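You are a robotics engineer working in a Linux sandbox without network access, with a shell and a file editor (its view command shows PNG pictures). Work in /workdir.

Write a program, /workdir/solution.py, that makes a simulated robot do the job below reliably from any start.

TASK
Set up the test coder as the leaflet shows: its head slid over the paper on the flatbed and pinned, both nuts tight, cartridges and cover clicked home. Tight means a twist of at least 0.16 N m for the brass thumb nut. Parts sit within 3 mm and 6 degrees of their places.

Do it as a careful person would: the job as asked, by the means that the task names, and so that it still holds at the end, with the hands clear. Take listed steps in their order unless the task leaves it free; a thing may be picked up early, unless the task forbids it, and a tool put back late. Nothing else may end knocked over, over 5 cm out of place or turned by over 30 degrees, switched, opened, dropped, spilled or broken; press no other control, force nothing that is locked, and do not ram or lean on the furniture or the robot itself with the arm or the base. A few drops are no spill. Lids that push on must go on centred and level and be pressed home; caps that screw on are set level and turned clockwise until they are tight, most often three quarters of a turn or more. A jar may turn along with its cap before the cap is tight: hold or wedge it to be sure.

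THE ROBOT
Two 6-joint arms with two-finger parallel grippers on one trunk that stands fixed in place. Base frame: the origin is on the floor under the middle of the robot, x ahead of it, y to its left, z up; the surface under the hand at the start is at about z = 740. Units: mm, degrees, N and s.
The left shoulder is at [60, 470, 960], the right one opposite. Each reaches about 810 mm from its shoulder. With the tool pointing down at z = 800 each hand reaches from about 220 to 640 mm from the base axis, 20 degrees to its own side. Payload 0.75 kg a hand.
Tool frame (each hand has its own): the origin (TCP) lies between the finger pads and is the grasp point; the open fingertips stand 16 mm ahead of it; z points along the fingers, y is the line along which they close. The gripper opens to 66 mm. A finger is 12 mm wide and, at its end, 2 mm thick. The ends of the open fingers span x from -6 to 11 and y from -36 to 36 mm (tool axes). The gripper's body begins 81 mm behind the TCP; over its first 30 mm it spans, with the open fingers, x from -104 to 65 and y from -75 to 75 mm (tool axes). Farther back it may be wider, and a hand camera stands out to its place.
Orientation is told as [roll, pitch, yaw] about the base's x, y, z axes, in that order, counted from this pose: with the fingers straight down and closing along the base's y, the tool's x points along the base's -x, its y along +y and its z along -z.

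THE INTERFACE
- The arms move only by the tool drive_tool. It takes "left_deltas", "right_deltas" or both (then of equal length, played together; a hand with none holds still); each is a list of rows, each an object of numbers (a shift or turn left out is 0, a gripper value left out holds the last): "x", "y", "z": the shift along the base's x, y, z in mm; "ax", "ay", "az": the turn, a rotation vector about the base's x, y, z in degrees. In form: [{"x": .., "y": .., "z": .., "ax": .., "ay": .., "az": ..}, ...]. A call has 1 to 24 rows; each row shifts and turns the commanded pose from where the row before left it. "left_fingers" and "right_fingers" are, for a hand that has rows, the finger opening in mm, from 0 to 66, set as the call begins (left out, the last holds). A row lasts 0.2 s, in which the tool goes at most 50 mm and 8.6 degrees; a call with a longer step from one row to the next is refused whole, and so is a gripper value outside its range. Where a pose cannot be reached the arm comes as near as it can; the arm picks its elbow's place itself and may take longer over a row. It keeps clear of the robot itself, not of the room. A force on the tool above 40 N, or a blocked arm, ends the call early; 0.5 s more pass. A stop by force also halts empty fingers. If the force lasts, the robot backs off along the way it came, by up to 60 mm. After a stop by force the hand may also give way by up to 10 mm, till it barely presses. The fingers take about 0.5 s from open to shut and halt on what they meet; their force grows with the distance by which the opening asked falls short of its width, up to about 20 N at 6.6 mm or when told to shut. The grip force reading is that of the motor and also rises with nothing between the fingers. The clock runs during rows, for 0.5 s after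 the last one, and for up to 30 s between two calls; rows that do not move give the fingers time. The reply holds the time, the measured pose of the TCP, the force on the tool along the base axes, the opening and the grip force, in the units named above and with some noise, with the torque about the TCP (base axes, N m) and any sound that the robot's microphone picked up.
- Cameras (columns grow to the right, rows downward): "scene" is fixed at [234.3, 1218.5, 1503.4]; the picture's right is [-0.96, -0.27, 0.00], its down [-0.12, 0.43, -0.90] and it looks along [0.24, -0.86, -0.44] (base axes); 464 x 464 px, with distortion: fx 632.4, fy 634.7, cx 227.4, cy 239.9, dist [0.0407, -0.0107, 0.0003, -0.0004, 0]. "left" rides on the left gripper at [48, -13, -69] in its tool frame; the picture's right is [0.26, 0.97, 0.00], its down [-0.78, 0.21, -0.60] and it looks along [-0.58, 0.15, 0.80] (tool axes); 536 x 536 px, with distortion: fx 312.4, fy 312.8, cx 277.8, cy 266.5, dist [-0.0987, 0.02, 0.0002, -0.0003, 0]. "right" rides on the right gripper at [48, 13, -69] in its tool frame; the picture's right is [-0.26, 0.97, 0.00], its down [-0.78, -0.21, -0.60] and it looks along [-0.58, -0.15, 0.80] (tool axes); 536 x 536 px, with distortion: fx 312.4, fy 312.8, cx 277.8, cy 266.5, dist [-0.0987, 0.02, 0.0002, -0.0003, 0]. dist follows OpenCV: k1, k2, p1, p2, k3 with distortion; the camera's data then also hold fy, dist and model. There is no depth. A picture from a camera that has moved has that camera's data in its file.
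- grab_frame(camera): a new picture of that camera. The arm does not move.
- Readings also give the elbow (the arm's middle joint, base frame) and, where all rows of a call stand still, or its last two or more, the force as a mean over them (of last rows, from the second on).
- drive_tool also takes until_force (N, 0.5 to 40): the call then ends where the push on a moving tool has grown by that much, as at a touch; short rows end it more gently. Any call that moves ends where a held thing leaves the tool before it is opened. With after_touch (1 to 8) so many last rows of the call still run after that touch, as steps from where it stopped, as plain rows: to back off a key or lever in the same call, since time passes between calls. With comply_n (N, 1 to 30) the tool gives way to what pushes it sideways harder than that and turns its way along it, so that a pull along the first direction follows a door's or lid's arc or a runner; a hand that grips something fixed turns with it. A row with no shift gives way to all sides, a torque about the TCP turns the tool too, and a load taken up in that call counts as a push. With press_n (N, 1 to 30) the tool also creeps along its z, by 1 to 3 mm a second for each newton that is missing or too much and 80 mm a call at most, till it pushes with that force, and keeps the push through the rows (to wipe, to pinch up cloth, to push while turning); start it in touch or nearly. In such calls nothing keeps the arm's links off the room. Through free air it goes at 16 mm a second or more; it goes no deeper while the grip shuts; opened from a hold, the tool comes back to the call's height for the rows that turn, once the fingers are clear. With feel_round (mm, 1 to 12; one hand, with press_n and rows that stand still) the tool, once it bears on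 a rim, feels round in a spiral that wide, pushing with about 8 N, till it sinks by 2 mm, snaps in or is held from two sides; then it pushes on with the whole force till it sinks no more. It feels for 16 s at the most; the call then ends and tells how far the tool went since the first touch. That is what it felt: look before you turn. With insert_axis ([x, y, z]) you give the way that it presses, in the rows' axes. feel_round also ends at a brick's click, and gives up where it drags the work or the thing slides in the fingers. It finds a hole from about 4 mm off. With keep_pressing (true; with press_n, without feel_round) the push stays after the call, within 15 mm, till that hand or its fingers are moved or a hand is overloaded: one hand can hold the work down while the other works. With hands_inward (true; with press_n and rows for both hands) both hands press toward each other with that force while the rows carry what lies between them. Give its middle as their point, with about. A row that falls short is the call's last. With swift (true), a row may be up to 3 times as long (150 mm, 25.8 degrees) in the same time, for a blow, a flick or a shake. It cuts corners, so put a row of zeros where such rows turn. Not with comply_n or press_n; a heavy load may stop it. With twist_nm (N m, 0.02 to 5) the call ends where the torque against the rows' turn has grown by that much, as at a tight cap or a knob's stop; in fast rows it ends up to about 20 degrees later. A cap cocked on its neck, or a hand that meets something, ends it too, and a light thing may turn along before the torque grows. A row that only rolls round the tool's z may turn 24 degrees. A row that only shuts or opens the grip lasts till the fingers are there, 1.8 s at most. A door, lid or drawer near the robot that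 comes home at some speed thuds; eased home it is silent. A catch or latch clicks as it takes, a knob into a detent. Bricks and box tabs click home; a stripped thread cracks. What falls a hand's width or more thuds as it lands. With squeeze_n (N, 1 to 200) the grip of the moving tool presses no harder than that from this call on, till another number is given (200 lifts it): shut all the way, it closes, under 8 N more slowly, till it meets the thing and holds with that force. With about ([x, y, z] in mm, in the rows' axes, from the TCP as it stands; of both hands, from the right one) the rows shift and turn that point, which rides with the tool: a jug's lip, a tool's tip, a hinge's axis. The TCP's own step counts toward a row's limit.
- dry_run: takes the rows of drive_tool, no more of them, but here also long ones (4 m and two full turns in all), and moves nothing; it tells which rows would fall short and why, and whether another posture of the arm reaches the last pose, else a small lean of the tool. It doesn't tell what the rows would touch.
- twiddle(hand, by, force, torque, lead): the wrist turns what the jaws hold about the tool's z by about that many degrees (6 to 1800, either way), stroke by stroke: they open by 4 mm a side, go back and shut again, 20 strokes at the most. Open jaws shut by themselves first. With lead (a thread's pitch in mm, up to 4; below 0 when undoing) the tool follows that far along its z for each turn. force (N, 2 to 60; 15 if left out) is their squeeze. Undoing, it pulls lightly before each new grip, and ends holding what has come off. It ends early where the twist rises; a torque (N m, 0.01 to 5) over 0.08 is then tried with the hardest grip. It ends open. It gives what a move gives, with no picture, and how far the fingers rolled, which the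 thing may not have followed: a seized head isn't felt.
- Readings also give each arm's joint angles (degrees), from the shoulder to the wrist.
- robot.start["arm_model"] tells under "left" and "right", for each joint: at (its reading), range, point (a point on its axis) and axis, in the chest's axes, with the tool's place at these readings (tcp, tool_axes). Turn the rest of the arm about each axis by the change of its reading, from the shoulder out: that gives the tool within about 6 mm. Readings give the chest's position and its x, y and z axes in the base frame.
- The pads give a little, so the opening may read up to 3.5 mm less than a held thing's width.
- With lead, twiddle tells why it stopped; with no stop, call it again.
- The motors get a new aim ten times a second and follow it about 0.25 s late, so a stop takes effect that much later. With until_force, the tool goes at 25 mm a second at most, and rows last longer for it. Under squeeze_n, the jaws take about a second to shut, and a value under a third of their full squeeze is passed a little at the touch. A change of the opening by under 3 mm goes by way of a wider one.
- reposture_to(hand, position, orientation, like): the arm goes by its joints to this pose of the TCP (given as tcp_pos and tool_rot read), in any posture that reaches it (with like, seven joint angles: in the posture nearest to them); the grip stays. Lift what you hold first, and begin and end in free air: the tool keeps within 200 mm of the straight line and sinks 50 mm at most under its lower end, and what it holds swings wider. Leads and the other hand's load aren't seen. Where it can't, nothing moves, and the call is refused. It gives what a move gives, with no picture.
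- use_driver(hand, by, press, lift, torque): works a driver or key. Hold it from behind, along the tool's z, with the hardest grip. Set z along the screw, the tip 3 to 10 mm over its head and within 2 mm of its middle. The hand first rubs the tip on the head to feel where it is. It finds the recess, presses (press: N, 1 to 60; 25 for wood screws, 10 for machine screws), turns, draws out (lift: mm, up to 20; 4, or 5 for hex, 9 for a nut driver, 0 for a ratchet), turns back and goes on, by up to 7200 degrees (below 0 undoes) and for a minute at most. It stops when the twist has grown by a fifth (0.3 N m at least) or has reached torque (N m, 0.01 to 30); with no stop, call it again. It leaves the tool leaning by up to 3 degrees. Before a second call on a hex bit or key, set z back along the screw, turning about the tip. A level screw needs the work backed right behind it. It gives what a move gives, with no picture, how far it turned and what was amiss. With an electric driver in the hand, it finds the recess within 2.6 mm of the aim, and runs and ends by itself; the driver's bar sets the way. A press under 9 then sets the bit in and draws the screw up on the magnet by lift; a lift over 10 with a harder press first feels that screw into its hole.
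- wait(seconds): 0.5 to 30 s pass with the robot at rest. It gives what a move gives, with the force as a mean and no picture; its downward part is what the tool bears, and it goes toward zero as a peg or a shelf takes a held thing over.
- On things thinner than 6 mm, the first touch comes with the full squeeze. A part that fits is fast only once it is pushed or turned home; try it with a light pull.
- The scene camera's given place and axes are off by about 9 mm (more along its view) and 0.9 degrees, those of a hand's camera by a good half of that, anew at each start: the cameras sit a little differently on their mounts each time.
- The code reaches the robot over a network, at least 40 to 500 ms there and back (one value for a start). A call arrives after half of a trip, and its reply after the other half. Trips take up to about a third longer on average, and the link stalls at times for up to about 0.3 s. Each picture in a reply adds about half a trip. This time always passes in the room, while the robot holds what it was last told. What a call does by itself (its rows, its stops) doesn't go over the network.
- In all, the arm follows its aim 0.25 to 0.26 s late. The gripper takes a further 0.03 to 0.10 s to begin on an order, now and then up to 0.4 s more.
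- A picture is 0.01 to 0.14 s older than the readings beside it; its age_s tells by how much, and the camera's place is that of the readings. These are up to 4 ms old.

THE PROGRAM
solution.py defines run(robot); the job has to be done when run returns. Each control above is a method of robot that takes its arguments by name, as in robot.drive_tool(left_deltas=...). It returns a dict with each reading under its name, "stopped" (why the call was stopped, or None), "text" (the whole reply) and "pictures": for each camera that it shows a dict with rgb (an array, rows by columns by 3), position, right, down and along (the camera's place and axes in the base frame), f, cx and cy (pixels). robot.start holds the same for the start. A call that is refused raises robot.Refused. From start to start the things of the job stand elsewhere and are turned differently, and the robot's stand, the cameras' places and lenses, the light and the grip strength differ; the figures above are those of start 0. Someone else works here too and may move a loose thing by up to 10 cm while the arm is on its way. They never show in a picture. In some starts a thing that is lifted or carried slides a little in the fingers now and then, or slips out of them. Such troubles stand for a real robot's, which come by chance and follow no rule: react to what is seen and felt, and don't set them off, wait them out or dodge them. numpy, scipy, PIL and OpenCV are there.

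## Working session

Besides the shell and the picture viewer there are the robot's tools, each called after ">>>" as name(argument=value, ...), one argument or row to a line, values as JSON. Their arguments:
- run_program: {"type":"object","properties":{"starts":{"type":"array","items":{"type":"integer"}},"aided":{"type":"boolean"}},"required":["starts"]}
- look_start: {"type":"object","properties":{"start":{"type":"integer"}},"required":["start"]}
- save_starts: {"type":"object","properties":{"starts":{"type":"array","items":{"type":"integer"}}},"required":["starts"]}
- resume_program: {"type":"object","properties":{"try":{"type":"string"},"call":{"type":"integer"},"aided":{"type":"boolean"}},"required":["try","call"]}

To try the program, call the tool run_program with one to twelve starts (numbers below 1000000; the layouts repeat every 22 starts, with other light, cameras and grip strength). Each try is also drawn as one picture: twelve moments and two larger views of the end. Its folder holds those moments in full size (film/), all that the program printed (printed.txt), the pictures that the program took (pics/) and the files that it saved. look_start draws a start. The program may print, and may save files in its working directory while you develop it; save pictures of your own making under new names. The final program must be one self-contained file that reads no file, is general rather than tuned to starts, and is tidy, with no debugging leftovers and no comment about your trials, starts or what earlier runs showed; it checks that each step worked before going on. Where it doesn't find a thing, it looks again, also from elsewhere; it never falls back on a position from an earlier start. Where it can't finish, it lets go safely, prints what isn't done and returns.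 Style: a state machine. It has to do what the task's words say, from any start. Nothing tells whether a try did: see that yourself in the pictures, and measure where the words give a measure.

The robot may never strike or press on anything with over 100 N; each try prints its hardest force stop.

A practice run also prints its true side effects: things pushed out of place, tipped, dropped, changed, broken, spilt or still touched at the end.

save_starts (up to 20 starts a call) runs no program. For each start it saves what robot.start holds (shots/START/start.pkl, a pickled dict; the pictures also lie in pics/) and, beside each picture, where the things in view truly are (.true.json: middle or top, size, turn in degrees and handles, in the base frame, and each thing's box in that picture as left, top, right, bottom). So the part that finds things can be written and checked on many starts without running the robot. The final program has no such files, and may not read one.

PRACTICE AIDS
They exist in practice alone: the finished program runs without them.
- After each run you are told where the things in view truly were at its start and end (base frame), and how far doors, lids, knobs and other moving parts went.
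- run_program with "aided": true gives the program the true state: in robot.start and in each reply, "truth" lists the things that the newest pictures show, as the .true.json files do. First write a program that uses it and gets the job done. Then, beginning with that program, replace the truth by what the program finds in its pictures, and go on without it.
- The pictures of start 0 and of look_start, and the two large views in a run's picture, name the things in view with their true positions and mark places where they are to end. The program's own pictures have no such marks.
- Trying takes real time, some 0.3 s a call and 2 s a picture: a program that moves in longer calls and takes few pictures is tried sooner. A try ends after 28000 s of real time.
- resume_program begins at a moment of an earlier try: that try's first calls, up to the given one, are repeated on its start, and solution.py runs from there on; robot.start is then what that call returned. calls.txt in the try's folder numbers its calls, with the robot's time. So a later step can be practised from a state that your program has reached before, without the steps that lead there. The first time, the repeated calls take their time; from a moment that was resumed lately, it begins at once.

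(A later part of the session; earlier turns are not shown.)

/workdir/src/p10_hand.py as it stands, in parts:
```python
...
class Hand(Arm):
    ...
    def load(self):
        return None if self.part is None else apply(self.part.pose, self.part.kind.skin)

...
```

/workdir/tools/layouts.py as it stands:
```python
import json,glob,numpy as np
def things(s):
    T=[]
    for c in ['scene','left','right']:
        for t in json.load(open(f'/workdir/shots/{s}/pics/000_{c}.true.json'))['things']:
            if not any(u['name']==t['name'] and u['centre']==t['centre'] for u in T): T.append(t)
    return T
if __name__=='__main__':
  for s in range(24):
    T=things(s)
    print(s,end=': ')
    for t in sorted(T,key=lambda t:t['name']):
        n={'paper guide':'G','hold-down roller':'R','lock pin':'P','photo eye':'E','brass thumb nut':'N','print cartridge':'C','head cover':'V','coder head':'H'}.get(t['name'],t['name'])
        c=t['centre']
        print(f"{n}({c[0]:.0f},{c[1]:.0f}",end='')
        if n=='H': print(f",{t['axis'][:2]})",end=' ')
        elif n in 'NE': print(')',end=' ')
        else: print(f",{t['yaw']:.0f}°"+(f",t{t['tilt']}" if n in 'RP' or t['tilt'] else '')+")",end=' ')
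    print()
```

```bash
cd /workdir; python3 - <<'E'
import pickle,glob
s=pickle.load(open(sorted(glob.glob('/workdir/shots/*/start.pkl'))[0],'rb'))
m=s['arm_model']['left']
for k in ('at','range','point','axis','slides'): print(k,m[k])
E
cat tools/t_l4.py; cat dev/lay.py
```

```text
at [56.16, 36.51, 0.0, 46.98, 0.04, 97.48, 55.78]
range [[-175.0, 175.0], [-104.0, 70.0], [0.0, 0.0], [2.0, 178.0], [-175.0, 175.0], [-105.0, 126.0], [-175.0, 175.0]]
point [[60.0, 470.0, -48.1], [60.0, 470.0, 0.0], [60.0, 470.0, 0.0], [186.1, 282.0, 205.7], [296.7, 116.9, 228.3], [352.0, 34.4, 239.7], [351.0, 35.8, 134.9]]
axis [[0.0, 0.0, -1.0], [0.8306, 0.5569, 0.0], [0.0, 0.0, 0.0], [0.8306, 0.5569, 0.0], [-0.5533, 0.8253, -0.1133], [0.8307, 0.5568, -0.0007], [0.01, -0.0137, 0.9999]]
slides [False, False, False, False, False, False, False]
import sys; sys.path.insert(0,'/workdir/dev')
from t_exh2 import *
s,k,xy=HARD[int(sys.argv[1])]
sc,hands,M=layout(s); p=min(sc.parts,key=lambda p:np.linalg.norm(p.middle[:2]-xy)); k=p.kind; G=list(k.grips)
print(to_vector(p.pose))
for hy in (0,145.3):
  for g in G:
    if g[0][0]<0: continue
    k.grips=[g]
    sc.head_y=hy; ob=sc.obstacles(p); t=time.time()
    for h in hands:
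        m=rough_move(h,ob,p,0)
        if m.cost<60: print('head %3.0f rough %.1f'%(hy,m.cost),m.hand.name[0],m.grip,g[2],m.trial,'room %.1f'%m.room,m.hand.joints(m.tool),'cam','up' if m.tool[2,0]>0 else 'dn',flush=True)
from data import *
from layouts import things
LF=[(285,337,-7.5),(243,307,-18),(285,283,6),(249,380,-4.5),(288,313,-6),(294,313,-10.5),(321,307,0),(303,390,-9),(237,294,6),(312,277,-6),(315,284,-3),(252,377,4.5),(276,397,-19.5),(273,360,-18),(243,386,-1.5),(186,390,1.5),(243,404,6),(276,353,-16.5),(267,360,-9),(255,263,0),(195,297,-1.5),(255,374,1.5)]
EXTRA={16:[('paper guide',248,212,-2)],18:[('lock pin',668,297,-37)]}
def layout(s):
    T=things(s)+[dict(name=n,centre=[x,y,750],yaw=a) for n,x,y,a in EXTRA.get(s,[])]; H=[t for t in T if t['name']=='coder head'][0]['centre']; M=np.array([H[0]-74,H[1]-147,740.])
    sc=Scene(); sc.leaflet=on_table(*LF[s%22]); sc.parts=[p for p in (from_truth({**t,'p':t['centre']-M}) for t in T) if p]; sc.table=np.array([[-165,325],[-550,650.]])
    for p,k in zip([p for p in sc.parts if p.kind is BLUE],np.roll([BLACK,BLUE,RED],s)): p.kind=k
    rb=type('r',(),dict(Refused=KeyError,start=pickle.load(open(f'/workdir/shots/{s}/start.pkl','rb'))))
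    hands=[Hand(rb,h,sc) for h in('left','right')]
    for h in hands: h.calibration.place(pose(-M))
    return sc,hands,M
```

```bash
cd /workdir; wc -l src/*.py; ls runs | tail -15; cat tools/build.py
```

```text
   263 src/p10_hand.py
   290 src/p11_handling.py
   323 src/p12_job.py
   211 src/p1_geometry.py
   201 src/p2_vision.py
    64 src/p3_gripper.py
    71 src/p4_things.py
   309 src/p5_arm.py
    89 src/p6_sight.py
   162 src/p7_parts.py
   373 src/p8_plan.py
   263 src/p9_find.py
  2619 total
024_start63
024_start64
024_start65
025_start45
025_start46
025_start47
025_start48
025_start50
025_start51
025_start52
025_start57
025_start59
025_start60
025_start61
025_start62
import sys,glob,re
# usage: build.py [dev files...]  (no args: the final program)
fs=sorted(glob.glob('/workdir/src/p*.py'),key=lambda f:int(re.search(r'/p(\d+)_',f).group(1)))
drop=('# local',) if sys.argv[1:] else ('# local','# dev')
parts=[''.join(l for l in open(f) if not l.rstrip().endswith(drop)).strip('\n') for f in fs+sys.argv[1:]]
open('/workdir/solution.py','w').write('\n\n\n'.join(parts)+'\n')
compile(open('/workdir/solution.py').read(),'solution.py','exec')
print('built',sum(p.count('\n')+3 for p in parts),'lines')
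```

```bash
cd /workdir; cat src/p8_*.py
```

```text
from p7_parts import *  # local
# ---------------------------------------------------------------------------------------------
# The scene, free space and the choice of grasps.
# ---------------------------------------------------------------------------------------------

HOVER, LET_GO = 45.0, 9.0
SPARE_OPENINGS = ((20, 0), (10, 1.0))
FINGER_ROOM, BODY_ROOM, ARM_ROOM, FAR = 1.5, 3.0, 42.0, 30.0
TRUNK_EDGE = np.array([180.0, 848.0])  # x and z within which the robot keeps its hands from its trunk


@functools.lru_cache
def hand_points(name):
    """Points over the shut hand in its tool frame, how each moves as it opens, and the room that each needs."""
    sections = np.array(FINGER_SECTIONS)[::-1]
    rows = []
    for z in (16, 11, 5, -2, -10, -19, -28, -38, -48, -58, -68):
        x0, x1, y0, y1 = (np.interp(z, sections[:, 0], sections[:, k]) for k in range(1, 5))
        ring = [(x, y) for x in np.linspace(x0, x1, 3 if z > -15 else 4) for y in (y0, y1)]
        rows += [(x, side * y, z, 0, side / 2, 0, FINGER_ROOM) for x, y in ring for side in (1, -1)]
    for frame, box in BODY_BOXES + ((MOUNTS[name], CAMERA_BOX),):
        spans = np.reshape(box, (3, 2))
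        points = grid(*(np.linspace(a, b, int((b - a) / 22) + 2) for a, b in spans))
        rows += [(*point, 0, 0, 0, BODY_ROOM) for point in apply(frame, points[(points[:, :, None] == spans).any((1, 2))])]
    rows = np.array(rows)
    return rows[:, :3], rows[:, 3:6], rows[:, 6]


class Obstacles:
    """Convex solids on the table."""

    def __init__(self, shapes):
        self.shapes = shapes
        self.solids = [planes for shape in shapes for planes in shape.solids]
        self.boxes = [(c.min(0), c.max(0)) for shape in shapes for c in shape.corners]

    def gaps(self, X, cap=FAR):
        """How far each point lies from the solids and the table, up to the cap."""
        flat = X.reshape(-1, 3)
        gaps = np.minimum(flat[:, 2], cap)
        x, y, z = flat.T.copy()
        low, high = flat.min(0) - cap, flat.max(0) + cap
        for planes, (a, b) in zip(self.solids, self.boxes):
            if (a < high).all() and (b > low).all():
                near = np.flatnonzero((z < b[2] + cap) & (x > a[0] - cap) & (x < b[0] + cap)
                                      & (y > a[1] - cap) & (y < b[1] + cap))
                gaps[near] = np.minimum(gaps[near], (flat[near] @ planes[:, :3].T + planes[:, 3]).max(1))
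        return gaps.reshape(X.shape[:-1])

    def room(self, arm, q, opening, load=None):
        """The least spare room round the arm at each of the joint vectors q."""
        points, spreads, needs = hand_points(arm.name)
        points = points + np.multiply.outer(opening, spreads)
        if load is not None:
            points, needs = np.vstack([points, load]), np.r_[needs, np.zeros(len(load))]
        chain = arm.calibration.chain(q)
        tools = arm.calibration.base @ chain.tool
        hand = self.gaps(points @ np.swapaxes(tools[:, :3, :3], 1, 2) + tools[:, None, :3, 3]) - needs
        forearm = apply(arm.calibration.base, np.linspace(chain.elbow, chain.wrist, 7, axis=1))
        read = Chain(q, arm.side).tool[:, ::2]
        from_trunk = (points @ np.swapaxes(read[:, :, :3], 1, 2) + read[:, None, :, 3] - TRUNK_EDGE).max(2)
        return np.min([hand.min(1), from_trunk.min(1), self.gaps(forearm, ARM_ROOM + FAR).min(1) - ARM_ROOM], 0)


class Scene:
    """What is known of the table, in the coder's frame."""

    def __init__(self):
        self.frame, self.head = coder_frame(), coder_head()
        self.head_y = HEAD_PARKED
        self.is_found = False
        self.leaflet = None
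        self.table = None
        self.parts = []

    def with_head_at(self, head_y):
        scene = copy.copy(self)
        scene.head_y = head_y
        return scene

    def placed_head(self):
        return self.head.at(pose((0, self.head_y, 0)))

    def coder(self):
        return self.frame + self.placed_head()

    def place_of(self, seat):
        return shifted(seat.pose, self.head_y * seat.is_on_head * EY)

    def standing(self, but=None):
        """The shapes of all things on the table other than the coder."""
        shapes = [part.shape for part in self.parts if part.holder is None and part is not but]
        return shapes + ([] if self.leaflet is None else [LEAFLET.at(self.leaflet)])

    def solids(self, but=None):
        return [planes for shape in self.standing(but) for planes in shape.solids]

    def obstacles(self, but=None):
        return Obstacles([self.coder()] + self.standing(but))

    def lasting_obstacles(self, but=None):
        """The obstacles, with the head all along the way that it has yet to slide."""
        heads = [self.with_head_at(y).placed_head() for y in np.arange(0, self.head_y - 5, 50)]
        return Obstacles([self.coder()] + heads + self.standing(but))

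    def loose(self, kind):
        return [part for part in self.parts if part.kind is kind and part.seat is None]

    def part_in(self, seat):
        return next((part for part in self.parts if part.seat is seat), None)


def within_range(q):
    """Whether the joints can take these angles; near full stretch the shoulder needs more range to spare."""
    with np.errstate(invalid="ignore"):
        spare = 0.3 * np.maximum(0, 35 - q[..., 2])
        return ((q > JOINT_LOW) & (q < JOINT_HIGH)).all(-1) & (q[..., 1] < JOINT_HIGH[1] - spare)


def strain(q):
    """A cost for postures near full stretch, a straight wrist or a joint's end."""
    beyond = np.c_[q[:, 1] - 64, 48 - q[:, 2], 30 - q[:, 4], q[:, 4] - 114, np.abs(q[:, 5]) - 155]
    return np.square(np.maximum(0, beyond) / (4, 14, 10, 8, 12)).sum(1)


def raised(T, height):
    T = T.copy()
    T[..., 2, 3] += height
    return T


def reach_costs(arm, tools):
    """What it costs the arm to stand at each tool pose; infinite where it cannot."""
    q = arm.calibration.joints(tools)
    lean = np.arccos(np.clip(-tools[:, 2, 2], -1, 1)) / RAD
    return np.where(within_range(q) & (lean < 80), (lean / 30) ** 2 + strain(q), np.inf)


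def way_costs(arm, obstacles, tools, opening, ways, load=None):
    """What it costs to come to each tool pose from the end of its way; infinite where it is barred."""
    stops = np.array([tools] * 3)
    stops[..., :3, 3] += np.multiply.outer((0, 0.45, 1), np.broadcast_to(ways, (len(tools), 3)))
    costs = np.maximum(reach_costs(arm, stops[0]), reach_costs(arm, stops[2]))
    q = arm.calibration.joints(stops)
    index = np.flatnonzero(np.isfinite(costs) & (np.ptp(q[:, :, 3:], axis=0).max(1) < 60))
    room = np.full(len(index), FAR)
    for postures in q:
        if len(index):
            room = np.minimum(room, obstacles.room(arm, postures[index], opening, load))
            index, room = index[room > 0], room[room > 0]
    result = np.full(len(tools), np.inf)
    result[index] = costs[index] + 2 * np.exp(-room / 2) + 0.3 * np.exp(-room / 10)
    return result


class Move:
    """A tool pose at which a hand takes or leaves a part, and the way from there to free air."""

    def __init__(self, cost, hand=None, tool=None, way=None, opening=None, grasp=None, place=None):
        self.cost, self.hand, self.tool, self.way = cost, hand, tool, way
        self.opening, self.grasp, self.place = opening, grasp, place


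NO_MOVE = Move(np.inf)


def cheapest(moves):
    return min(moves, key=lambda move: move.cost, default=NO_MOVE)


def pick_moves(hand, obstacles, kind, T, grasps):
    """For each grasp, the best way to take a part that lies at T."""
    best = [NO_MOVE] * len(grasps)
    places = T @ kind.twins
    tools = places @ np.array([grasp.pose for grasp in grasps])[:, None]
    widths = np.array([grasp.width for grasp in grasps])
    usable = (np.abs(tools[..., 2, 1]) < kind.level_grip) & (tools[..., 2, 2] < -0.2)
    for width, (spare, price), upward in itertools.product(set(widths), SPARE_OPENINGS, (False, True)):
        opening, least = min(width + spare, OPEN), price + 0.2 * upward + max(0, width + 12 - OPEN) / 3
        wanting = np.array([move.cost > least + grasp.cost + 1.0 for move, grasp in zip(best, grasps)])
        rows, columns = np.nonzero(usable & (wanting & (widths == width))[:, None])
        if len(rows):
            chosen = tools[rows, columns]
            ways = HOVER * (np.tile(EZ, (len(rows), 1)) if upward else -chosen[:, :3, 2])
            costs = least + way_costs(hand, obstacles, chosen, opening, ways)
            for k in np.flatnonzero(np.isfinite(costs)):
                grasp = grasps[rows[k]]
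                if costs[k] + grasp.cost < best[rows[k]].cost:
                    best[rows[k]] = Move(costs[k] + grasp.cost, hand, chosen[k], ways[k], opening, grasp,
                                         places[columns[k]])
    return best


def rough_move(hand, obstacles, part, seed):
    """The best way to take a part askew, or off the middle of the fingers, so that it comes to them as they shut.

    A trial is a row of: slew and tilt of the closing axis, lean, offset along that axis, how much
    less deep the fingers go, their spare opening, and the slopes of the way out along x and y.
    """
    low, high = np.array([(-36, -28, -75, -21, 0, 6, -1.2, -1.2), (36, 28, 75, 21, 4, 44, 1.2, 1.2)])
    grips = np.array([(*apply(T, point), np.arctan2(*(T[1::-1, :3] @ axis)) / RAD + flip, width, cost)
                      for T in part.pose @ part.kind.twins for point, axis, width, cost in part.kind.grips
                      for flip in (90, -90) if abs(T[2, :3] @ axis) < 0.14])
    if not len(grips):
        return NO_MOVE
    with_part = Obstacles(obstacles.shapes + [part.shape])

    def poses(grip, trial):
        heading = about(2, grip[:, 3] + trial[:, 0])
        tools = np.tile(np.eye(4), (len(trial), 1, 1))
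        tools[:, :3, :3] = heading @ about(0, trial[:, 1]) @ about(1, trial[:, 2]) @ FINGERS_DOWN
        pinch = grip[:, :3] + trial[:, 3:4] * heading[:, :, 1]
        tools[:, :3, 3] = pinch - (tools[:, :3, :3] @ (PINCH + np.outer(trial[:, 4], EZ))[:, :, None])[:, :, 0]
        ways = HOVER * unit(np.c_[trial[:, 6:], np.ones(len(trial))])
        return tools, ways, np.minimum(grip[:, 4] + trial[:, 5], OPEN), pinch

    def costs(grip, trial, shares):
        tools, ways, openings, _ = poses(grip, trial)
        stops = np.array([tools] * len(shares))
        stops[..., :3, 3] += np.multiply.outer(shares, ways)
        total = np.max([reach_costs(hand, each) for each in stops], 0) / 2
        total[openings < grip[:, 4] + 2 * np.abs(trial[:, 3]) + 4] = np.inf
        index = np.flatnonzero(np.isfinite(total))
        for some in np.array_split(index, len(index) // 500 + 1) if len(index) else ():
            postures, widths = hand.calibration.joints(stops[:, some]), grip[some, 4]
            room = np.min([with_part.room(hand, q, openings[some]) for q in postures]
                          + [obstacles.room(hand, postures[0], each) for each in (widths, (widths + openings[some]) / 2)], 0)
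            total[some] += 4 * np.exp(-np.maximum(room, -1) / 2) + 6 * np.maximum(0, -1 - room)
        rise = trial[:, 3] * np.sin(trial[:, 1] * RAD)
        return total + grip[:, 5] + np.square(np.c_[trial[:, :2], trial[:, 3:5], rise, trial[:, 6:]] / (20, 14, 12, 3.5, 2.5, 1.5, 1.5)).sum(1)

    chance = np.random.default_rng(seed)
    grip, trial = grips[chance.integers(len(grips), size=60000)], chance.uniform(low, high, (60000, 8))
    trial[:, 6:] = 0
    cost = costs(grip, trial, (0,))
    if not np.isfinite(cost).any():
        return NO_MOVE
    best = np.argsort(cost)[:32]
    grip, trial, shares = grip[best], trial[best], (0, 0.15, 0.35, 0.65, 1)
    for reach, kept in zip(np.geomspace(0.14, 0.01, 24), np.geomspace(32, 3, 24).astype(int)):
        near = trial[:, None] + reach * (high - low) * chance.normal(size=(len(trial), 30, 8)) * (np.arange(30) > 0)[:, None]
        near = np.clip(near, low, high)
        cost = costs(np.repeat(grip, 30, 0), near.reshape(-1, 8), shares).reshape(-1, 30)
        best = np.argsort(cost.min(1))[:kept]
        grip, trial, cost = grip[best], near[best, cost[best].argmin(1)], cost[best].min(1)
    tool, way, opening, pinch = (each[0] for each in poses(grip, trial))
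    centred = shifted(part.pose, pinch - grip[0, :3])
    move = Move(cost[0], hand, tool, way, opening, Grasp(inverse(centred) @ tool, grip[0, 4], is_rough=True), part.pose)
    move.trial, move.grip, move.room = trial[0], apply(inverse(part.pose), grip[0, :3]), with_part.room(hand, hand.calibration.joints(tool[None]), opening)[0]  # dev
    return move


def place_moves(hand, obstacles, places, grasps, lead):
    """For each grasp, the best way to set a part down at one of the places, from straight above."""
    best = [NO_MOVE] * len(grasps)
    tools = places @ np.array([grasp.pose for grasp in grasps])[:, None]
    widths = np.array([grasp.width for grasp in grasps])
    way = (lead + 15) * EZ
    for width in set(widths):
        rows, columns = np.nonzero((tools[..., 2, 2] < -0.2) & (widths == width)[:, None])
        costs = way_costs(hand, obstacles, tools[rows, columns], width + LET_GO, way) if len(rows) else []
        for k in np.flatnonzero(np.isfinite(costs)):
            if costs[k] < best[rows[k]].cost:
                best[rows[k]] = Move(costs[k], hand, tools[rows[k], columns[k]], way, width + LET_GO, grasps[rows[k]],
                                     places[columns[k]])
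    return best


def seat_moves(hand, obstacles, place, seat, grasps):
    """For each grasp, the best way to seat a part. A nut must be held along its axis, by an arm that is at ease."""
    moves = place_moves(hand, obstacles, place @ seat.kind.twins, grasps, seat.lead)
    if seat.kind is NUT:
        moves = [NO_MOVE if grasp.pose[2, 2] > -0.997 else move for grasp, move in zip(grasps, moves)]
        for move in moves:
            move.cost += 4 * strain(hand.calibration.joints(move.tool[None]))[0] if move.cost < np.inf else 0
    return moves


def head_move(hand, scene, target, grasp):
    """The move that grips the head with this grasp, at what it costs along the way to the target."""
    opening, costs = grasp.width + 12, []
    for head_y in (target, (scene.head_y + target) / 2, scene.head_y):
        tool = shifted(grasp.pose, head_y * EY)
        if reach_costs(hand, tool[None])[0] == np.inf:
            return NO_MOVE
        costs.append(way_costs(hand, scene.with_head_at(head_y).obstacles(), tool[None], opening, HOVER * EZ)[0])
    return Move(np.mean(costs) + grasp.cost, hand, tool, HOVER * EZ, opening, grasp)


def free_spots(scene, obstacles, radius):
    """Places on the table or the flatbed with that much room round them."""
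    spots = grid(*(np.arange(low + radius + 25, high - radius - 25, 26) for low, high in scene.table), [0])
    spots[:, 2] = ground(spots)
    ring = np.vstack([np.c_[circle(0, 0, r, 10), np.zeros(10)] for r in (radius / 2, radius)])
    X = spots[:, None] + ring
    spots = spots[((ground(X) == spots[:, 2:]) & ~on_rack(X)).all(1)]
    columns = spots[:, None] + np.vstack([ring + z * EZ for z in (12, 35, 60)])
    return spots[obstacles.gaps(columns, 12).min(1) > 10]


class Relay:
    """Places to set a part down so that it can be taken anew for one of the `onward` ways to seat it.

    Where no such way can follow, a place counts by how near to upright the part rests there.
    A part in a rough grasp is set down in the `stance` in which it was taken.
    """

    DEAD_END = 20.0

    def __init__(self, scene, obstacles, kind, onward, stance=None):
        self.kind, self.obstacles = kind, obstacles
        self.onward = sorted(onward, key=lambda way: way.cost + way.grasp.cost)[:60]
        spots = free_spots(scene, obstacles, kind.radius)
        from_robot = np.linalg.norm(apply(inverse(onward[0].hand.calibration.base), spots)[:, :2], axis=1)
        self.spots = spots[np.argsort(from_robot)[:160]]
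        self.stances = [spin(heading) @ each for each in (kind.stances if stance is None else [stance])
                        for heading in range(0, 360 // (len(kind.twins) if stance is None and abs(each[2, 2]) > 0.9 else 1), 20)]
        askew = np.array([1 - stance[2, 2] for stance in self.stances]) * (kind is not PIN)
        self.dead_ends = self.DEAD_END + 10 * askew
        self.extra = 2 * askew[:, None] + (np.abs(self.spots[:, 1]) < 50 + kind.radius)
        self.then = np.repeat(self.dead_ends[:, None], len(self.spots), 1)
        for way in self.onward:
            self.then = np.minimum(self.then, self.reach(way.hand, way.grasp) + way.cost + way.grasp.cost)

    def turns(self, stance, grasp):
        """The twins of a stance in which the part can be held with this grasp."""
        if grasp.is_rough:
            return stance[None]
        places = stance @ self.kind.twins
        tools = places @ grasp.pose
        return places[(np.abs(tools[:, 2, 1]) < self.kind.level_grip) & (tools[:, 2, 2] < -0.25)]

    def reach(self, hand, grasp, wanted=True):
        """For each stance and spot, what it costs the hand to hold the part there."""
        costs = np.full((len(self.stances), len(self.spots)), np.inf)
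        points, spreads, needs = hand_points(hand.name)
        points = points + (grasp.width + LET_GO) * spreads
        for row, stance, columns in zip(costs, self.stances, np.broadcast_to(wanted, costs.shape)):
            tools = self.turns(stance, grasp) @ grasp.pose
            if len(tools) and columns.any():
                heights = tools[:, 2, :3] @ points.T + tools[:, 2, 3:] - needs
                is_clear = (heights[:, points[:, 2] > -15].min(1) > 0) & (heights.min(1) + self.spots[:, 2:] > 0)
                columns = columns & is_clear.any(1)
                tools = np.repeat(tools[None], columns.sum(), 0)
                tools[..., :3, 3] += self.spots[columns, None]
                each = reach_costs(hand, tools.reshape(-1, 4, 4)).reshape(tools.shape[:2])
                row[columns] = np.where(is_clear[columns], each, np.inf).min(1)
        return costs

    def estimate(self, hand, grasp, margin):
        """The least cost of a rest and what follows it, among the places that are within the margin of the best."""
        total = self.then + self.extra
        return (self.reach(hand, grasp, total < self.then.min() + margin) + total).min()

    def best_move(self, hand, grasp):
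        costs = self.reach(hand, grasp) + self.then + self.extra
        best, tried = NO_MOVE, 0
        for row, column in zip(*np.unravel_index(np.argsort(costs, axis=None)[:300], costs.shape)):
            if costs[row, column] >= best.cost - 0.7 or tried > (12 if best.cost < self.DEAD_END else 50):
                break
            places = pose(self.spots[column]) @ self.turns(self.stances[row], grasp)
            (move,) = place_moves(hand, self.obstacles, places, [grasp], 15)
            if move.cost < np.inf:
                tried += 1
                then = [self.dead_ends[row]]
                for taker in (hand, hand.other):
                    ways = [way for way in self.onward if way.hand is taker]
                    if ways:
                        picks = pick_moves(taker, self.obstacles, self.kind, move.place, [way.grasp for way in ways])
                        then += [pick.cost + way.cost for pick, way in zip(picks, ways)]
                move.cost += min(then) + self.extra[row, column]
                best = cheapest([best, move])
        return best
```

```bash
cd /workdir; cat dev/rec.py; python3 tools/build.py dev/rec.py; cat src/p12_job.py
```

```text
from p12_job import *  # local
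# ---- development wrapper (not part of the final program) ----
import pickle, time, traceback
np.set_printoptions(precision=1,suppress=True,linewidth=200)
class Recorder:
    def __init__(s,robot):
        s._r=robot; s.start=robot.start; s.Refused=robot.Refused; s.log=[('start',{},s._strip(robot.start),0)]; s.notes=[]; s.t0=time.time(); s.views=[]; s.last=robot.start
    def _strip(s,r):
        r=dict(r); r['pictures']={c:{k:v for k,v in p.items() if k!='rgb'} for c,p in r.get('pictures',{}).items()}; return r
    def __getattr__(s,name):
        def call(**k):
            r=getattr(s._r,name)(**k); s.log.append((name,k,s._strip(r),time.time()-s.t0)); s.last=r
            odd=[l for l in r.get('text','').split('\n') if not l.startswith(('left','right','chest','time_s','stops so far'))] if name=='drive_tool' else None
            if odd: say('    REPLY',odd)
            return r
        return call
    def flush(s,keep=0):
        while len(s.views)>keep:
            c,h,v,m,q,x=s.views.pop(0)
            s.done.append(dict(call=c,hand=h,pose=v.pose,opening=v.opening,mount=m,q=q,table_tone=v.table_tone,**{a:getattr(v,a,None) for a in('share','expected','held_fit','target')},**x))
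    done=[]
    def save(s):
        s.flush(); pickle.dump((s.log,s.notes,s.done),open('log.pkl','wb'))
REC=None
def say(*a):
    with open('say.txt','a') as f: print('[%d]'%(len(REC.log)-1),*a,file=f)
_view_of=Hand.view_of
def view_of(s,picture):
    v=_view_of(s,picture)
    p=s.part; REC.flush(24)
    REC.views.append((len(REC.log)-1 if picture is not REC.start['pictures'].get(s.name) else 0,s.name,v,s.calibration.mount,s.q,dict(head_y=s.scene.head_y,held=None if p is None else (p.kind.name,p.pose),parts=[(x.kind.name,x.pose,x.seat is not None) for x in s.scene.parts if x.holder is None],leaflet=s.scene.leaflet)))
    return v
Hand.view_of=view_of
def main(robot): Job(robot).run()
def run(robot):
    global REC
    REC=Recorder(robot)
    try: main(REC)
    except Exception: traceback.print_exc(file=__import__('sys').stdout); say('CRASH',traceback.format_exc())
    finally: REC.save(); print('calls',len(REC.log),'pics',len(REC.done),'real',round(time.time()-REC.t0),'cpu',round(time.process_time()))
built 2672 lines
from p11_handling import *  # local
# ---------------------------------------------------------------------------------------------
# The job, as a state machine. Each state is a method that returns the next state.
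# ---------------------------------------------------------------------------------------------

REGRASP_COST, ROUGH_COST, HOPELESS = 3.0, 4.0, 34.0
MOST_TROUBLES, MOST_RESTINGS, MOST_SLIDES = 8, 8, 10
WITHIN_REACH = np.array([(170.0, 780.0), (-720.0, 740.0)])
HEAD_GRIPS = (((RAIL_X, 0, 116), EX, 40, 0.5), ((HOLDER_X, 31, 60), EX, 49), ((HOLDER_X, -31, 60), EX, 49),
              ((HOLDER_X, RING_Y, 60), EX, 29))
HEAD_GRASPS = [grasp for grip in HEAD_GRIPS for grasp in grasps_round(*grip) if grasp.pose[2, 2] < -0.3]


def cells_of(area, pitch):
    """Points just above the table or the flatbed, all over an area."""
    cells = grid(*(np.arange(low, high + 1, pitch) for low, high in area), [12])
    return cells + np.outer(ground(cells), EZ)


class Job:
    def __init__(self, robot):
        self.robot, self.scene = robot, Scene()
        self.hands = [Handler(robot, name, self.scene) for name in ("left", "right")]
        self.hands[0].other, self.hands[1].other = self.hands[::-1]
        self.seat, self.part, self.move = None, None, NO_MOVE
        self.is_direct, self.stance = False, None
        self.lost_at = None
        self.unchecked = [seat for seat in SEATS if seat.is_on_head]
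        self.tried = []
        self.troubles, self.restings, self.slides = (collections.Counter() for _ in range(3))

    def run(self):
        state = self.survey
        while state is not None:
            say('STATE', state.__name__, 'cpu %.0f' % time.process_time())  # dev
            try:
                state = state()
            except (Trouble, self.robot.Refused) as trouble:
                say('TROUBLE', trouble)  # dev
                state = self.after(trouble, state)

    def after(self, trouble, state):
        """The state that follows a trouble."""
        if isinstance(trouble, Missing):
            self.scene.parts.remove(trouble.part)
            self.lost_at = trouble.place
        self.troubles[self.seat] += 1
        if self.troubles[self.seat] <= MOST_TROUBLES and state != self.survey:
            return self.recover
        print("Giving up:", trouble)
        return self.report if state == self.give_up else self.give_up

    def survey(self):
        """Finds the coder, calibrates both arms against it and finds the loose parts."""
        scene, left = self.scene, self.hands[0]
        views = {hand: [hand.view_of(self.robot.start["pictures"][hand.name])] for hand in self.hands}
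        for hand in self.hands:
            hand.find_own_mount(views[hand])
        if not left.find_coder(views[left][0]):
            for posture in left.outlooks(330)[::7]:
                left.travel(posture, OPEN)
                if left.find_coder(left.snap()):
                    break
            else:
                raise Trouble("the coder is not to be seen")
        scene.is_found = True
        left.other.calibration.place(left.calibration.base)
        area = WITHIN_REACH + left.calibration.base[:2, 3:]
        cells = cells_of(area + ((70, -40), (80, -60)), 33)
        need = np.full(len(cells), 2.0)
        for hand in self.hands:
            for view in itertools.islice(hand.look_round(cells, need), 6):
                views[hand].append(view)
                if scene.leaflet is None and len(views[hand]) > 3:
                    leaflet, match = find_leaflet(views[hand], scene.coder())
                    scene.leaflet = leaflet if match > 0.6 else None
            hand.set_fingers(24)
            views[hand].append(hand.look())
            hand.find_own_mount(views[hand])
            for view in views[hand]:
                view.pose = hand.calibration.tool(view.q) @ hand.calibration.mount
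            hand.table_tone[:] = table_tone(views[hand], cells - 11 * EZ, scene.coder().solids + scene.solids())
        views = views[left] + views[left.other]
        scene.table = table_extent(views, scene, area)
        scene.parts.append(Part(ROLLER, ROLLER_IN_RACK))
        find_parts(views, scene, scene.table)
        say('table', scene.table.ravel(), 'leaflet', None if scene.leaflet is None else to_vector(scene.leaflet), [(p.kind.name, p.middle) for p in scene.parts])  # dev
        return self.choose

    def open_seats(self):
        parts = [self.scene.part_in(seat) for seat in SEATS]
        return [seat for seat, part in zip(SEATS, parts) if part is None or part.needs_turning]

    def choose(self):
        """Goes on with the first of the leaflet's steps that is not done."""
        scene = self.scene
        if not self.open_seats():
            return self.inspect
        self.seat = self.open_seats()[0]
        if self.lost_at is not None:
            return self.search
        for nut in scene.loose(NUT) if self.seat.kind is NUT and scene.part_in(self.seat) is None else ():
            if np.linalg.norm(difference(nut.pose, self.seat.pose) * (1, 1, 0.3, 0.2, 0.2, 0)) < 5:
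                nut.seat, nut.pose = self.seat, self.seat.pose
        if scene.part_in(self.seat) is not None:
            return self.tighten
        if self.seat.kind is PIN and abs(scene.head_y) > 1:
            return self.look_ahead if self.unchecked else self.slide
        return self.fetch if scene.loose(self.seat.kind) else self.search

    def search(self):
        """Looks for a missing part: where it was lost first, then all over the table."""
        scene, count = self.scene, len(self.scene.parts)
        areas = [(scene.table, 33, 300), (scene.table, 33, 230)]
        if self.lost_at is not None:
            near = np.clip(self.lost_at[:2, None] + (-140, 140), scene.table[:, :1], scene.table[:, 1:])
            areas.insert(0, (near, 16, 220))
        self.lost_at = None

        def is_over():
            return len(scene.parts) > count and (scene.loose(self.seat.kind) or scene.part_in(self.seat))

        for area, pitch, height in areas:
            cells, views = cells_of(area, pitch), []
            need = np.full(len(cells), 2.5)
            for hand in sorted(self.hands, key=lambda each: each.side * apply(inverse(each.calibration.base), cells).mean(0)[1]):
                for view in itertools.islice(hand.look_round(cells, need, height), 6):
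                    views.append(view)
                    if len(views) > 1:
                        find_parts(views[-4:], scene, area, witnesses=2)
                    if is_over():
                        say('found', [(p.kind.name, p.middle, p.pose[2, 2]) for p in scene.parts[count:]])  # dev
                        return self.choose
            find_parts(views, scene, area)
            if not is_over():
                find_lodged(views, scene, self.seat)
            if not is_over():
                find_tumbled(views, scene, self.seat.kind, area)
            if is_over():
                say('found late', [(p.kind.name, p.middle, p.pose[2, 2]) for p in scene.parts[count:]])  # dev
                return self.choose
        self.troubles[self.seat] += MOST_TROUBLES // 2
        raise Trouble("the " + self.seat.name + " is not to be found")

    def ways_to_seat(self, part):
        scene = self.scene.with_head_at(0) if abs(self.scene.head_y) > 1 and self.seat.is_on_head else self.scene
        obstacles, place = scene.obstacles(part), scene.place_of(self.seat)
        moves = [move for hand in self.hands for move in seat_moves(hand, obstacles, place, self.seat, part.kind.grasps)]
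        if cheapest(moves).cost == np.inf:
            raise Trouble("there is no way to fit the " + self.seat.name)
        return [move for move in moves if move.cost < np.inf]

    def ways_to_take(self, part, scene):
        """The moves that can take a part: true grasps, or else one rough grasp. What failed before costs more."""
        obstacles = scene.obstacles(part)
        moves = [move for hand in self.hands for move in pick_moves(hand, obstacles, part.kind, part.pose, part.kind.grasps)]
        moves = [move for move in moves if move.cost < np.inf]
        for move, tool in itertools.product(moves, self.tried):
            move.cost += 2.0 * (np.linalg.norm(difference(move.tool, tool) * (0.5, 0.5, 0.5, 1, 1, 1)) < 15)
        if cheapest(moves).cost > 2 * ROUGH_COST:
            rough = cheapest([rough_move(hand, obstacles, part, len(self.tried)) for hand in self.hands])
            if rough.cost + ROUGH_COST < min(cheapest(moves).cost, HOPELESS):
                return [rough]
        return moves

    def best_way_to_take(self, part, may_fit):
        """The cost of a part up to its seat, whether it gets there without a rest, and the move to take it with."""
        moves, onward = self.ways_to_take(part, self.scene), self.ways_to_seat(part)
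        detour = REGRASP_COST * (1 + self.restings[self.seat])
        if not moves or moves[0].grasp.is_rough:
            return cheapest(moves).cost + ROUGH_COST + 2 * detour, False, cheapest(moves)
        then = {(way.hand, way.grasp): way.cost for way in onward if may_fit}
        options = [(move.cost + then.get((move.hand, move.grasp), np.inf), True, move) for move in moves]
        if min(option[0] for option in options) > cheapest(onward).cost + cheapest(moves).cost + detour:
            relay = Relay(self.scene, self.scene.lasting_obstacles(part), part.kind, onward)
            for margin in (5, np.inf):
                for move in sorted(moves, key=lambda move: move.cost)[:70]:
                    if move.cost + detour + relay.then.min() < min(option[0] for option in options):
                        options.append((move.cost + detour + relay.estimate(move.hand, move.grasp, margin), False, move))
                if min(option[0] for option in options) < np.inf:
                    break
        return min(options, key=lambda option: option[0])

    def look_ahead(self):
        """Before the head is slid, moves out a part that it would then put out of reach."""
        scene, self.seat = self.scene, self.unchecked[0]
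        for part in scene.loose(self.seat.kind) if self.restings[self.seat] + self.troubles[self.seat] < 3 else ():
            later = cheapest(self.ways_to_take(part, scene.with_head_at(0))).cost
            if later > 10 and cheapest(self.ways_to_take(part, scene)).cost < later - 2:
                return self.fetch
        self.unchecked.pop(0)
        return self.choose

    def fetch(self):
        """Takes up a part for the seat at hand."""
        may_fit = not self.seat.is_on_head or abs(self.scene.head_y) <= 1 or not self.scene.loose(PIN)
        for attempt in range(4):
            (cost, self.is_direct, self.move), self.part = min(
                ((self.best_way_to_take(part, may_fit), part) for part in self.scene.loose(self.seat.kind)),
                key=lambda option: option[0][0])
            if cost == np.inf or self.restings[self.seat] > MOST_RESTINGS:
                self.troubles[self.seat] += MOST_TROUBLES // 2
                raise Missing(self.part, self.part.middle, "cannot be taken where it seems to lie")
            say('FETCH', self.seat.kind.name, self.move.hand.name, 'cost %.1f %.1f' % (cost, self.move.cost), 'rough' if self.move.grasp.is_rough else 'direct' if self.is_direct else 'staged', 'width', self.move.grasp.width, 'lean %.0f' % angle_between(self.move.tool[:3, 2], -EZ), self.part.middle, getattr(self.move, 'trial', ''))  # dev
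            self.tried.append(self.move.tool)
            goal = self.move.hand.line_up(self.part, self.move)
            if goal is not None:
                self.stance = self.part.kind.resting(self.part.pose[:3, :3]) if self.move.grasp.is_rough else None
                self.move.hand.pick(self.part, self.move, goal)
                return self.carry
            self.tried.pop()
        raise Trouble("the " + self.seat.name + " does not lie as it seemed to")

    def carry(self):
        """Decides where the held part goes: to its seat, or to a place where it can be taken anew."""
        hand, seat, scene = self.part.holder, self.seat, self.scene
        for grasp in (hand.grasp(), hand.grip) if self.is_direct else ():
            (self.move,) = seat_moves(hand, scene.obstacles(), scene.place_of(seat), seat, [grasp])
            if self.move.cost < np.inf:
                return self.fit
        return self.rest

    def resting_move(self, hand, onward):
        for stance in [None] if self.stance is None else [self.stance, raised(self.stance, 4)]:
            relay = Relay(self.scene, self.scene.lasting_obstacles(), hand.part.kind, onward, stance)
            move = cheapest([relay.best_move(hand, grasp) for grasp in (hand.grasp(), hand.grip)])
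            if move.cost < np.inf:
                return move
        raise Trouble("there is nowhere to set the " + hand.part.kind.name + " down")

    def rest(self):
        """Sets the held part down."""
        hand = self.part.holder
        self.move = self.resting_move(hand, self.ways_to_seat(self.part))
        say('REST cost %.1f' % self.move.cost, to_vector(self.move.place), 'lean %.0f' % angle_between(self.move.tool[:3, 2], -EZ))  # dev
        self.restings[self.seat] += 1
        hand.set_down(self.move)
        return self.choose

    def fit(self):
        """Seats the held part. Should that fail, it is set down and taken anew."""
        say('FIT', self.seat.kind.name, 'cost %.1f' % self.move.cost, 'lean %.0f' % angle_between(self.move.tool[:3, 2], -EZ), 'q', self.move.hand.joints(self.move.tool))  # dev
        hand, self.is_direct = self.move.hand, False
        hand.fit(self.seat, self.move.place)
        self.tried.clear()
        if self.seat.clicks:
            hand.withdraw()
        elif not self.part.needs_turning:
            hand.check_seated(self.part)
        return self.choose

    def tighten(self):
        nut = self.scene.part_in(self.seat)
        hand = min(self.hands, key=lambda each: np.linalg.norm(apply(each.tool, TIP) - nut.middle))
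        if np.linalg.norm((apply(hand.tool, TIP) - nut.middle) * (1, 1, 0.2)) > 15 or angle_between(hand.tool[:3, 2], -EZ) > 10:
            move = cheapest(self.ways_to_seat(nut))
            hand, hand.width = move.hand, move.grasp.width
            hand.travel(hand.joints(raised(move.tool, HOVER)), OPEN)
        hand.tighten(nut)
        nut.needs_turning = False
        return self.choose

    def slide(self):
        """Slides the head toward its place over the paper, as far as one grip allows."""
        scene, start = self.scene, self.scene.head_y
        self.slides[self.seat] += 1
        for share in (1, 0.6, 0.35) if self.slides[self.seat] <= MOST_SLIDES else ():
            target = start * (1 - share)
            move = cheapest([head_move(hand, scene, target, grasp) for hand in self.hands for grasp in HEAD_GRASPS])
            if move.cost < (7 if share == 1 else np.inf):
                say('SLIDE', move.hand.name, 'cost %.1f' % move.cost, 'to', target, 'width', move.grasp.width, 'lean %.0f' % angle_between(move.tool[:3, 2], -EZ))  # dev
                move.hand.slide_head(move, target)
                return self.choose
        self.troubles[self.seat] += MOST_TROUBLES
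        raise Trouble("the head cannot be slid over the paper")

    def recover(self):
        """Gets the hands into free air after a trouble."""
        for hand in self.hands:
            if not hand.is_parked:
                if hand.part is None:
                    hand.set_fingers(hand.opening + LET_GO)
                if apply(hand.tool, TIP)[2] < CARRIAGE_TOP + HOVER:
                    hand.withdraw()
                if self.seat.kind is PIN:
                    hand.measure_head(hand.look(with_head=False))
        return self.choose if all(hand.part is None for hand in self.hands) else self.carry

    def inspect(self):
        """Looks the finished coder over; a part that has left its seat is looked for and fitted again."""
        scene, hand = self.scene, min(self.hands, key=lambda each: each.is_parked)
        parts = [part for part in scene.parts if part.kind in (ROLLER, PIN, COVER, EYE)]
        tops = np.array([apply(part.pose, (part.kind.height + 3) * EZ) for part in parts])
        views = list(itertools.islice(hand.look_round(tops, np.full(len(tops), 2.0), 260), 2))
        for part in parts:
            fit, excess = fit_seated(views, part.seat, part.pose, scene.coder().solids + scene.solids(part))
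            say('  INSPECT', part.kind.name, '%.2f %.0f excess %.1f' % (fit.share, fit.expected, excess))  # dev
            if fit.share < 0.3 and fit.expected > 40:
                raise Missing(part, part.middle)
        return self.finish

    def finish(self):
        for hand in self.hands:
            hand.park()
        return self.report

    def give_up(self):
        """Sets down what is held and takes the hands away."""
        for hand in self.hands:
            if hand.part is not None:
                hand.set_down(self.resting_move(hand, [Move(0.0, hand, grasp=hand.grip)]))
            elif not hand.is_parked and self.scene.is_found:
                hand.set_fingers(hand.opening + LET_GO)
                hand.withdraw()
        return self.finish() if self.scene.is_found else self.report

    def report(self):
        undone = [seat.name for seat in self.open_seats()] + ["head over the paper"] * int(abs(self.scene.head_y) > 3)
        print("Not done: " + ", ".join(undone) if undone else "The coder is set up.")


def run(robot):
    Job(robot).run()
```

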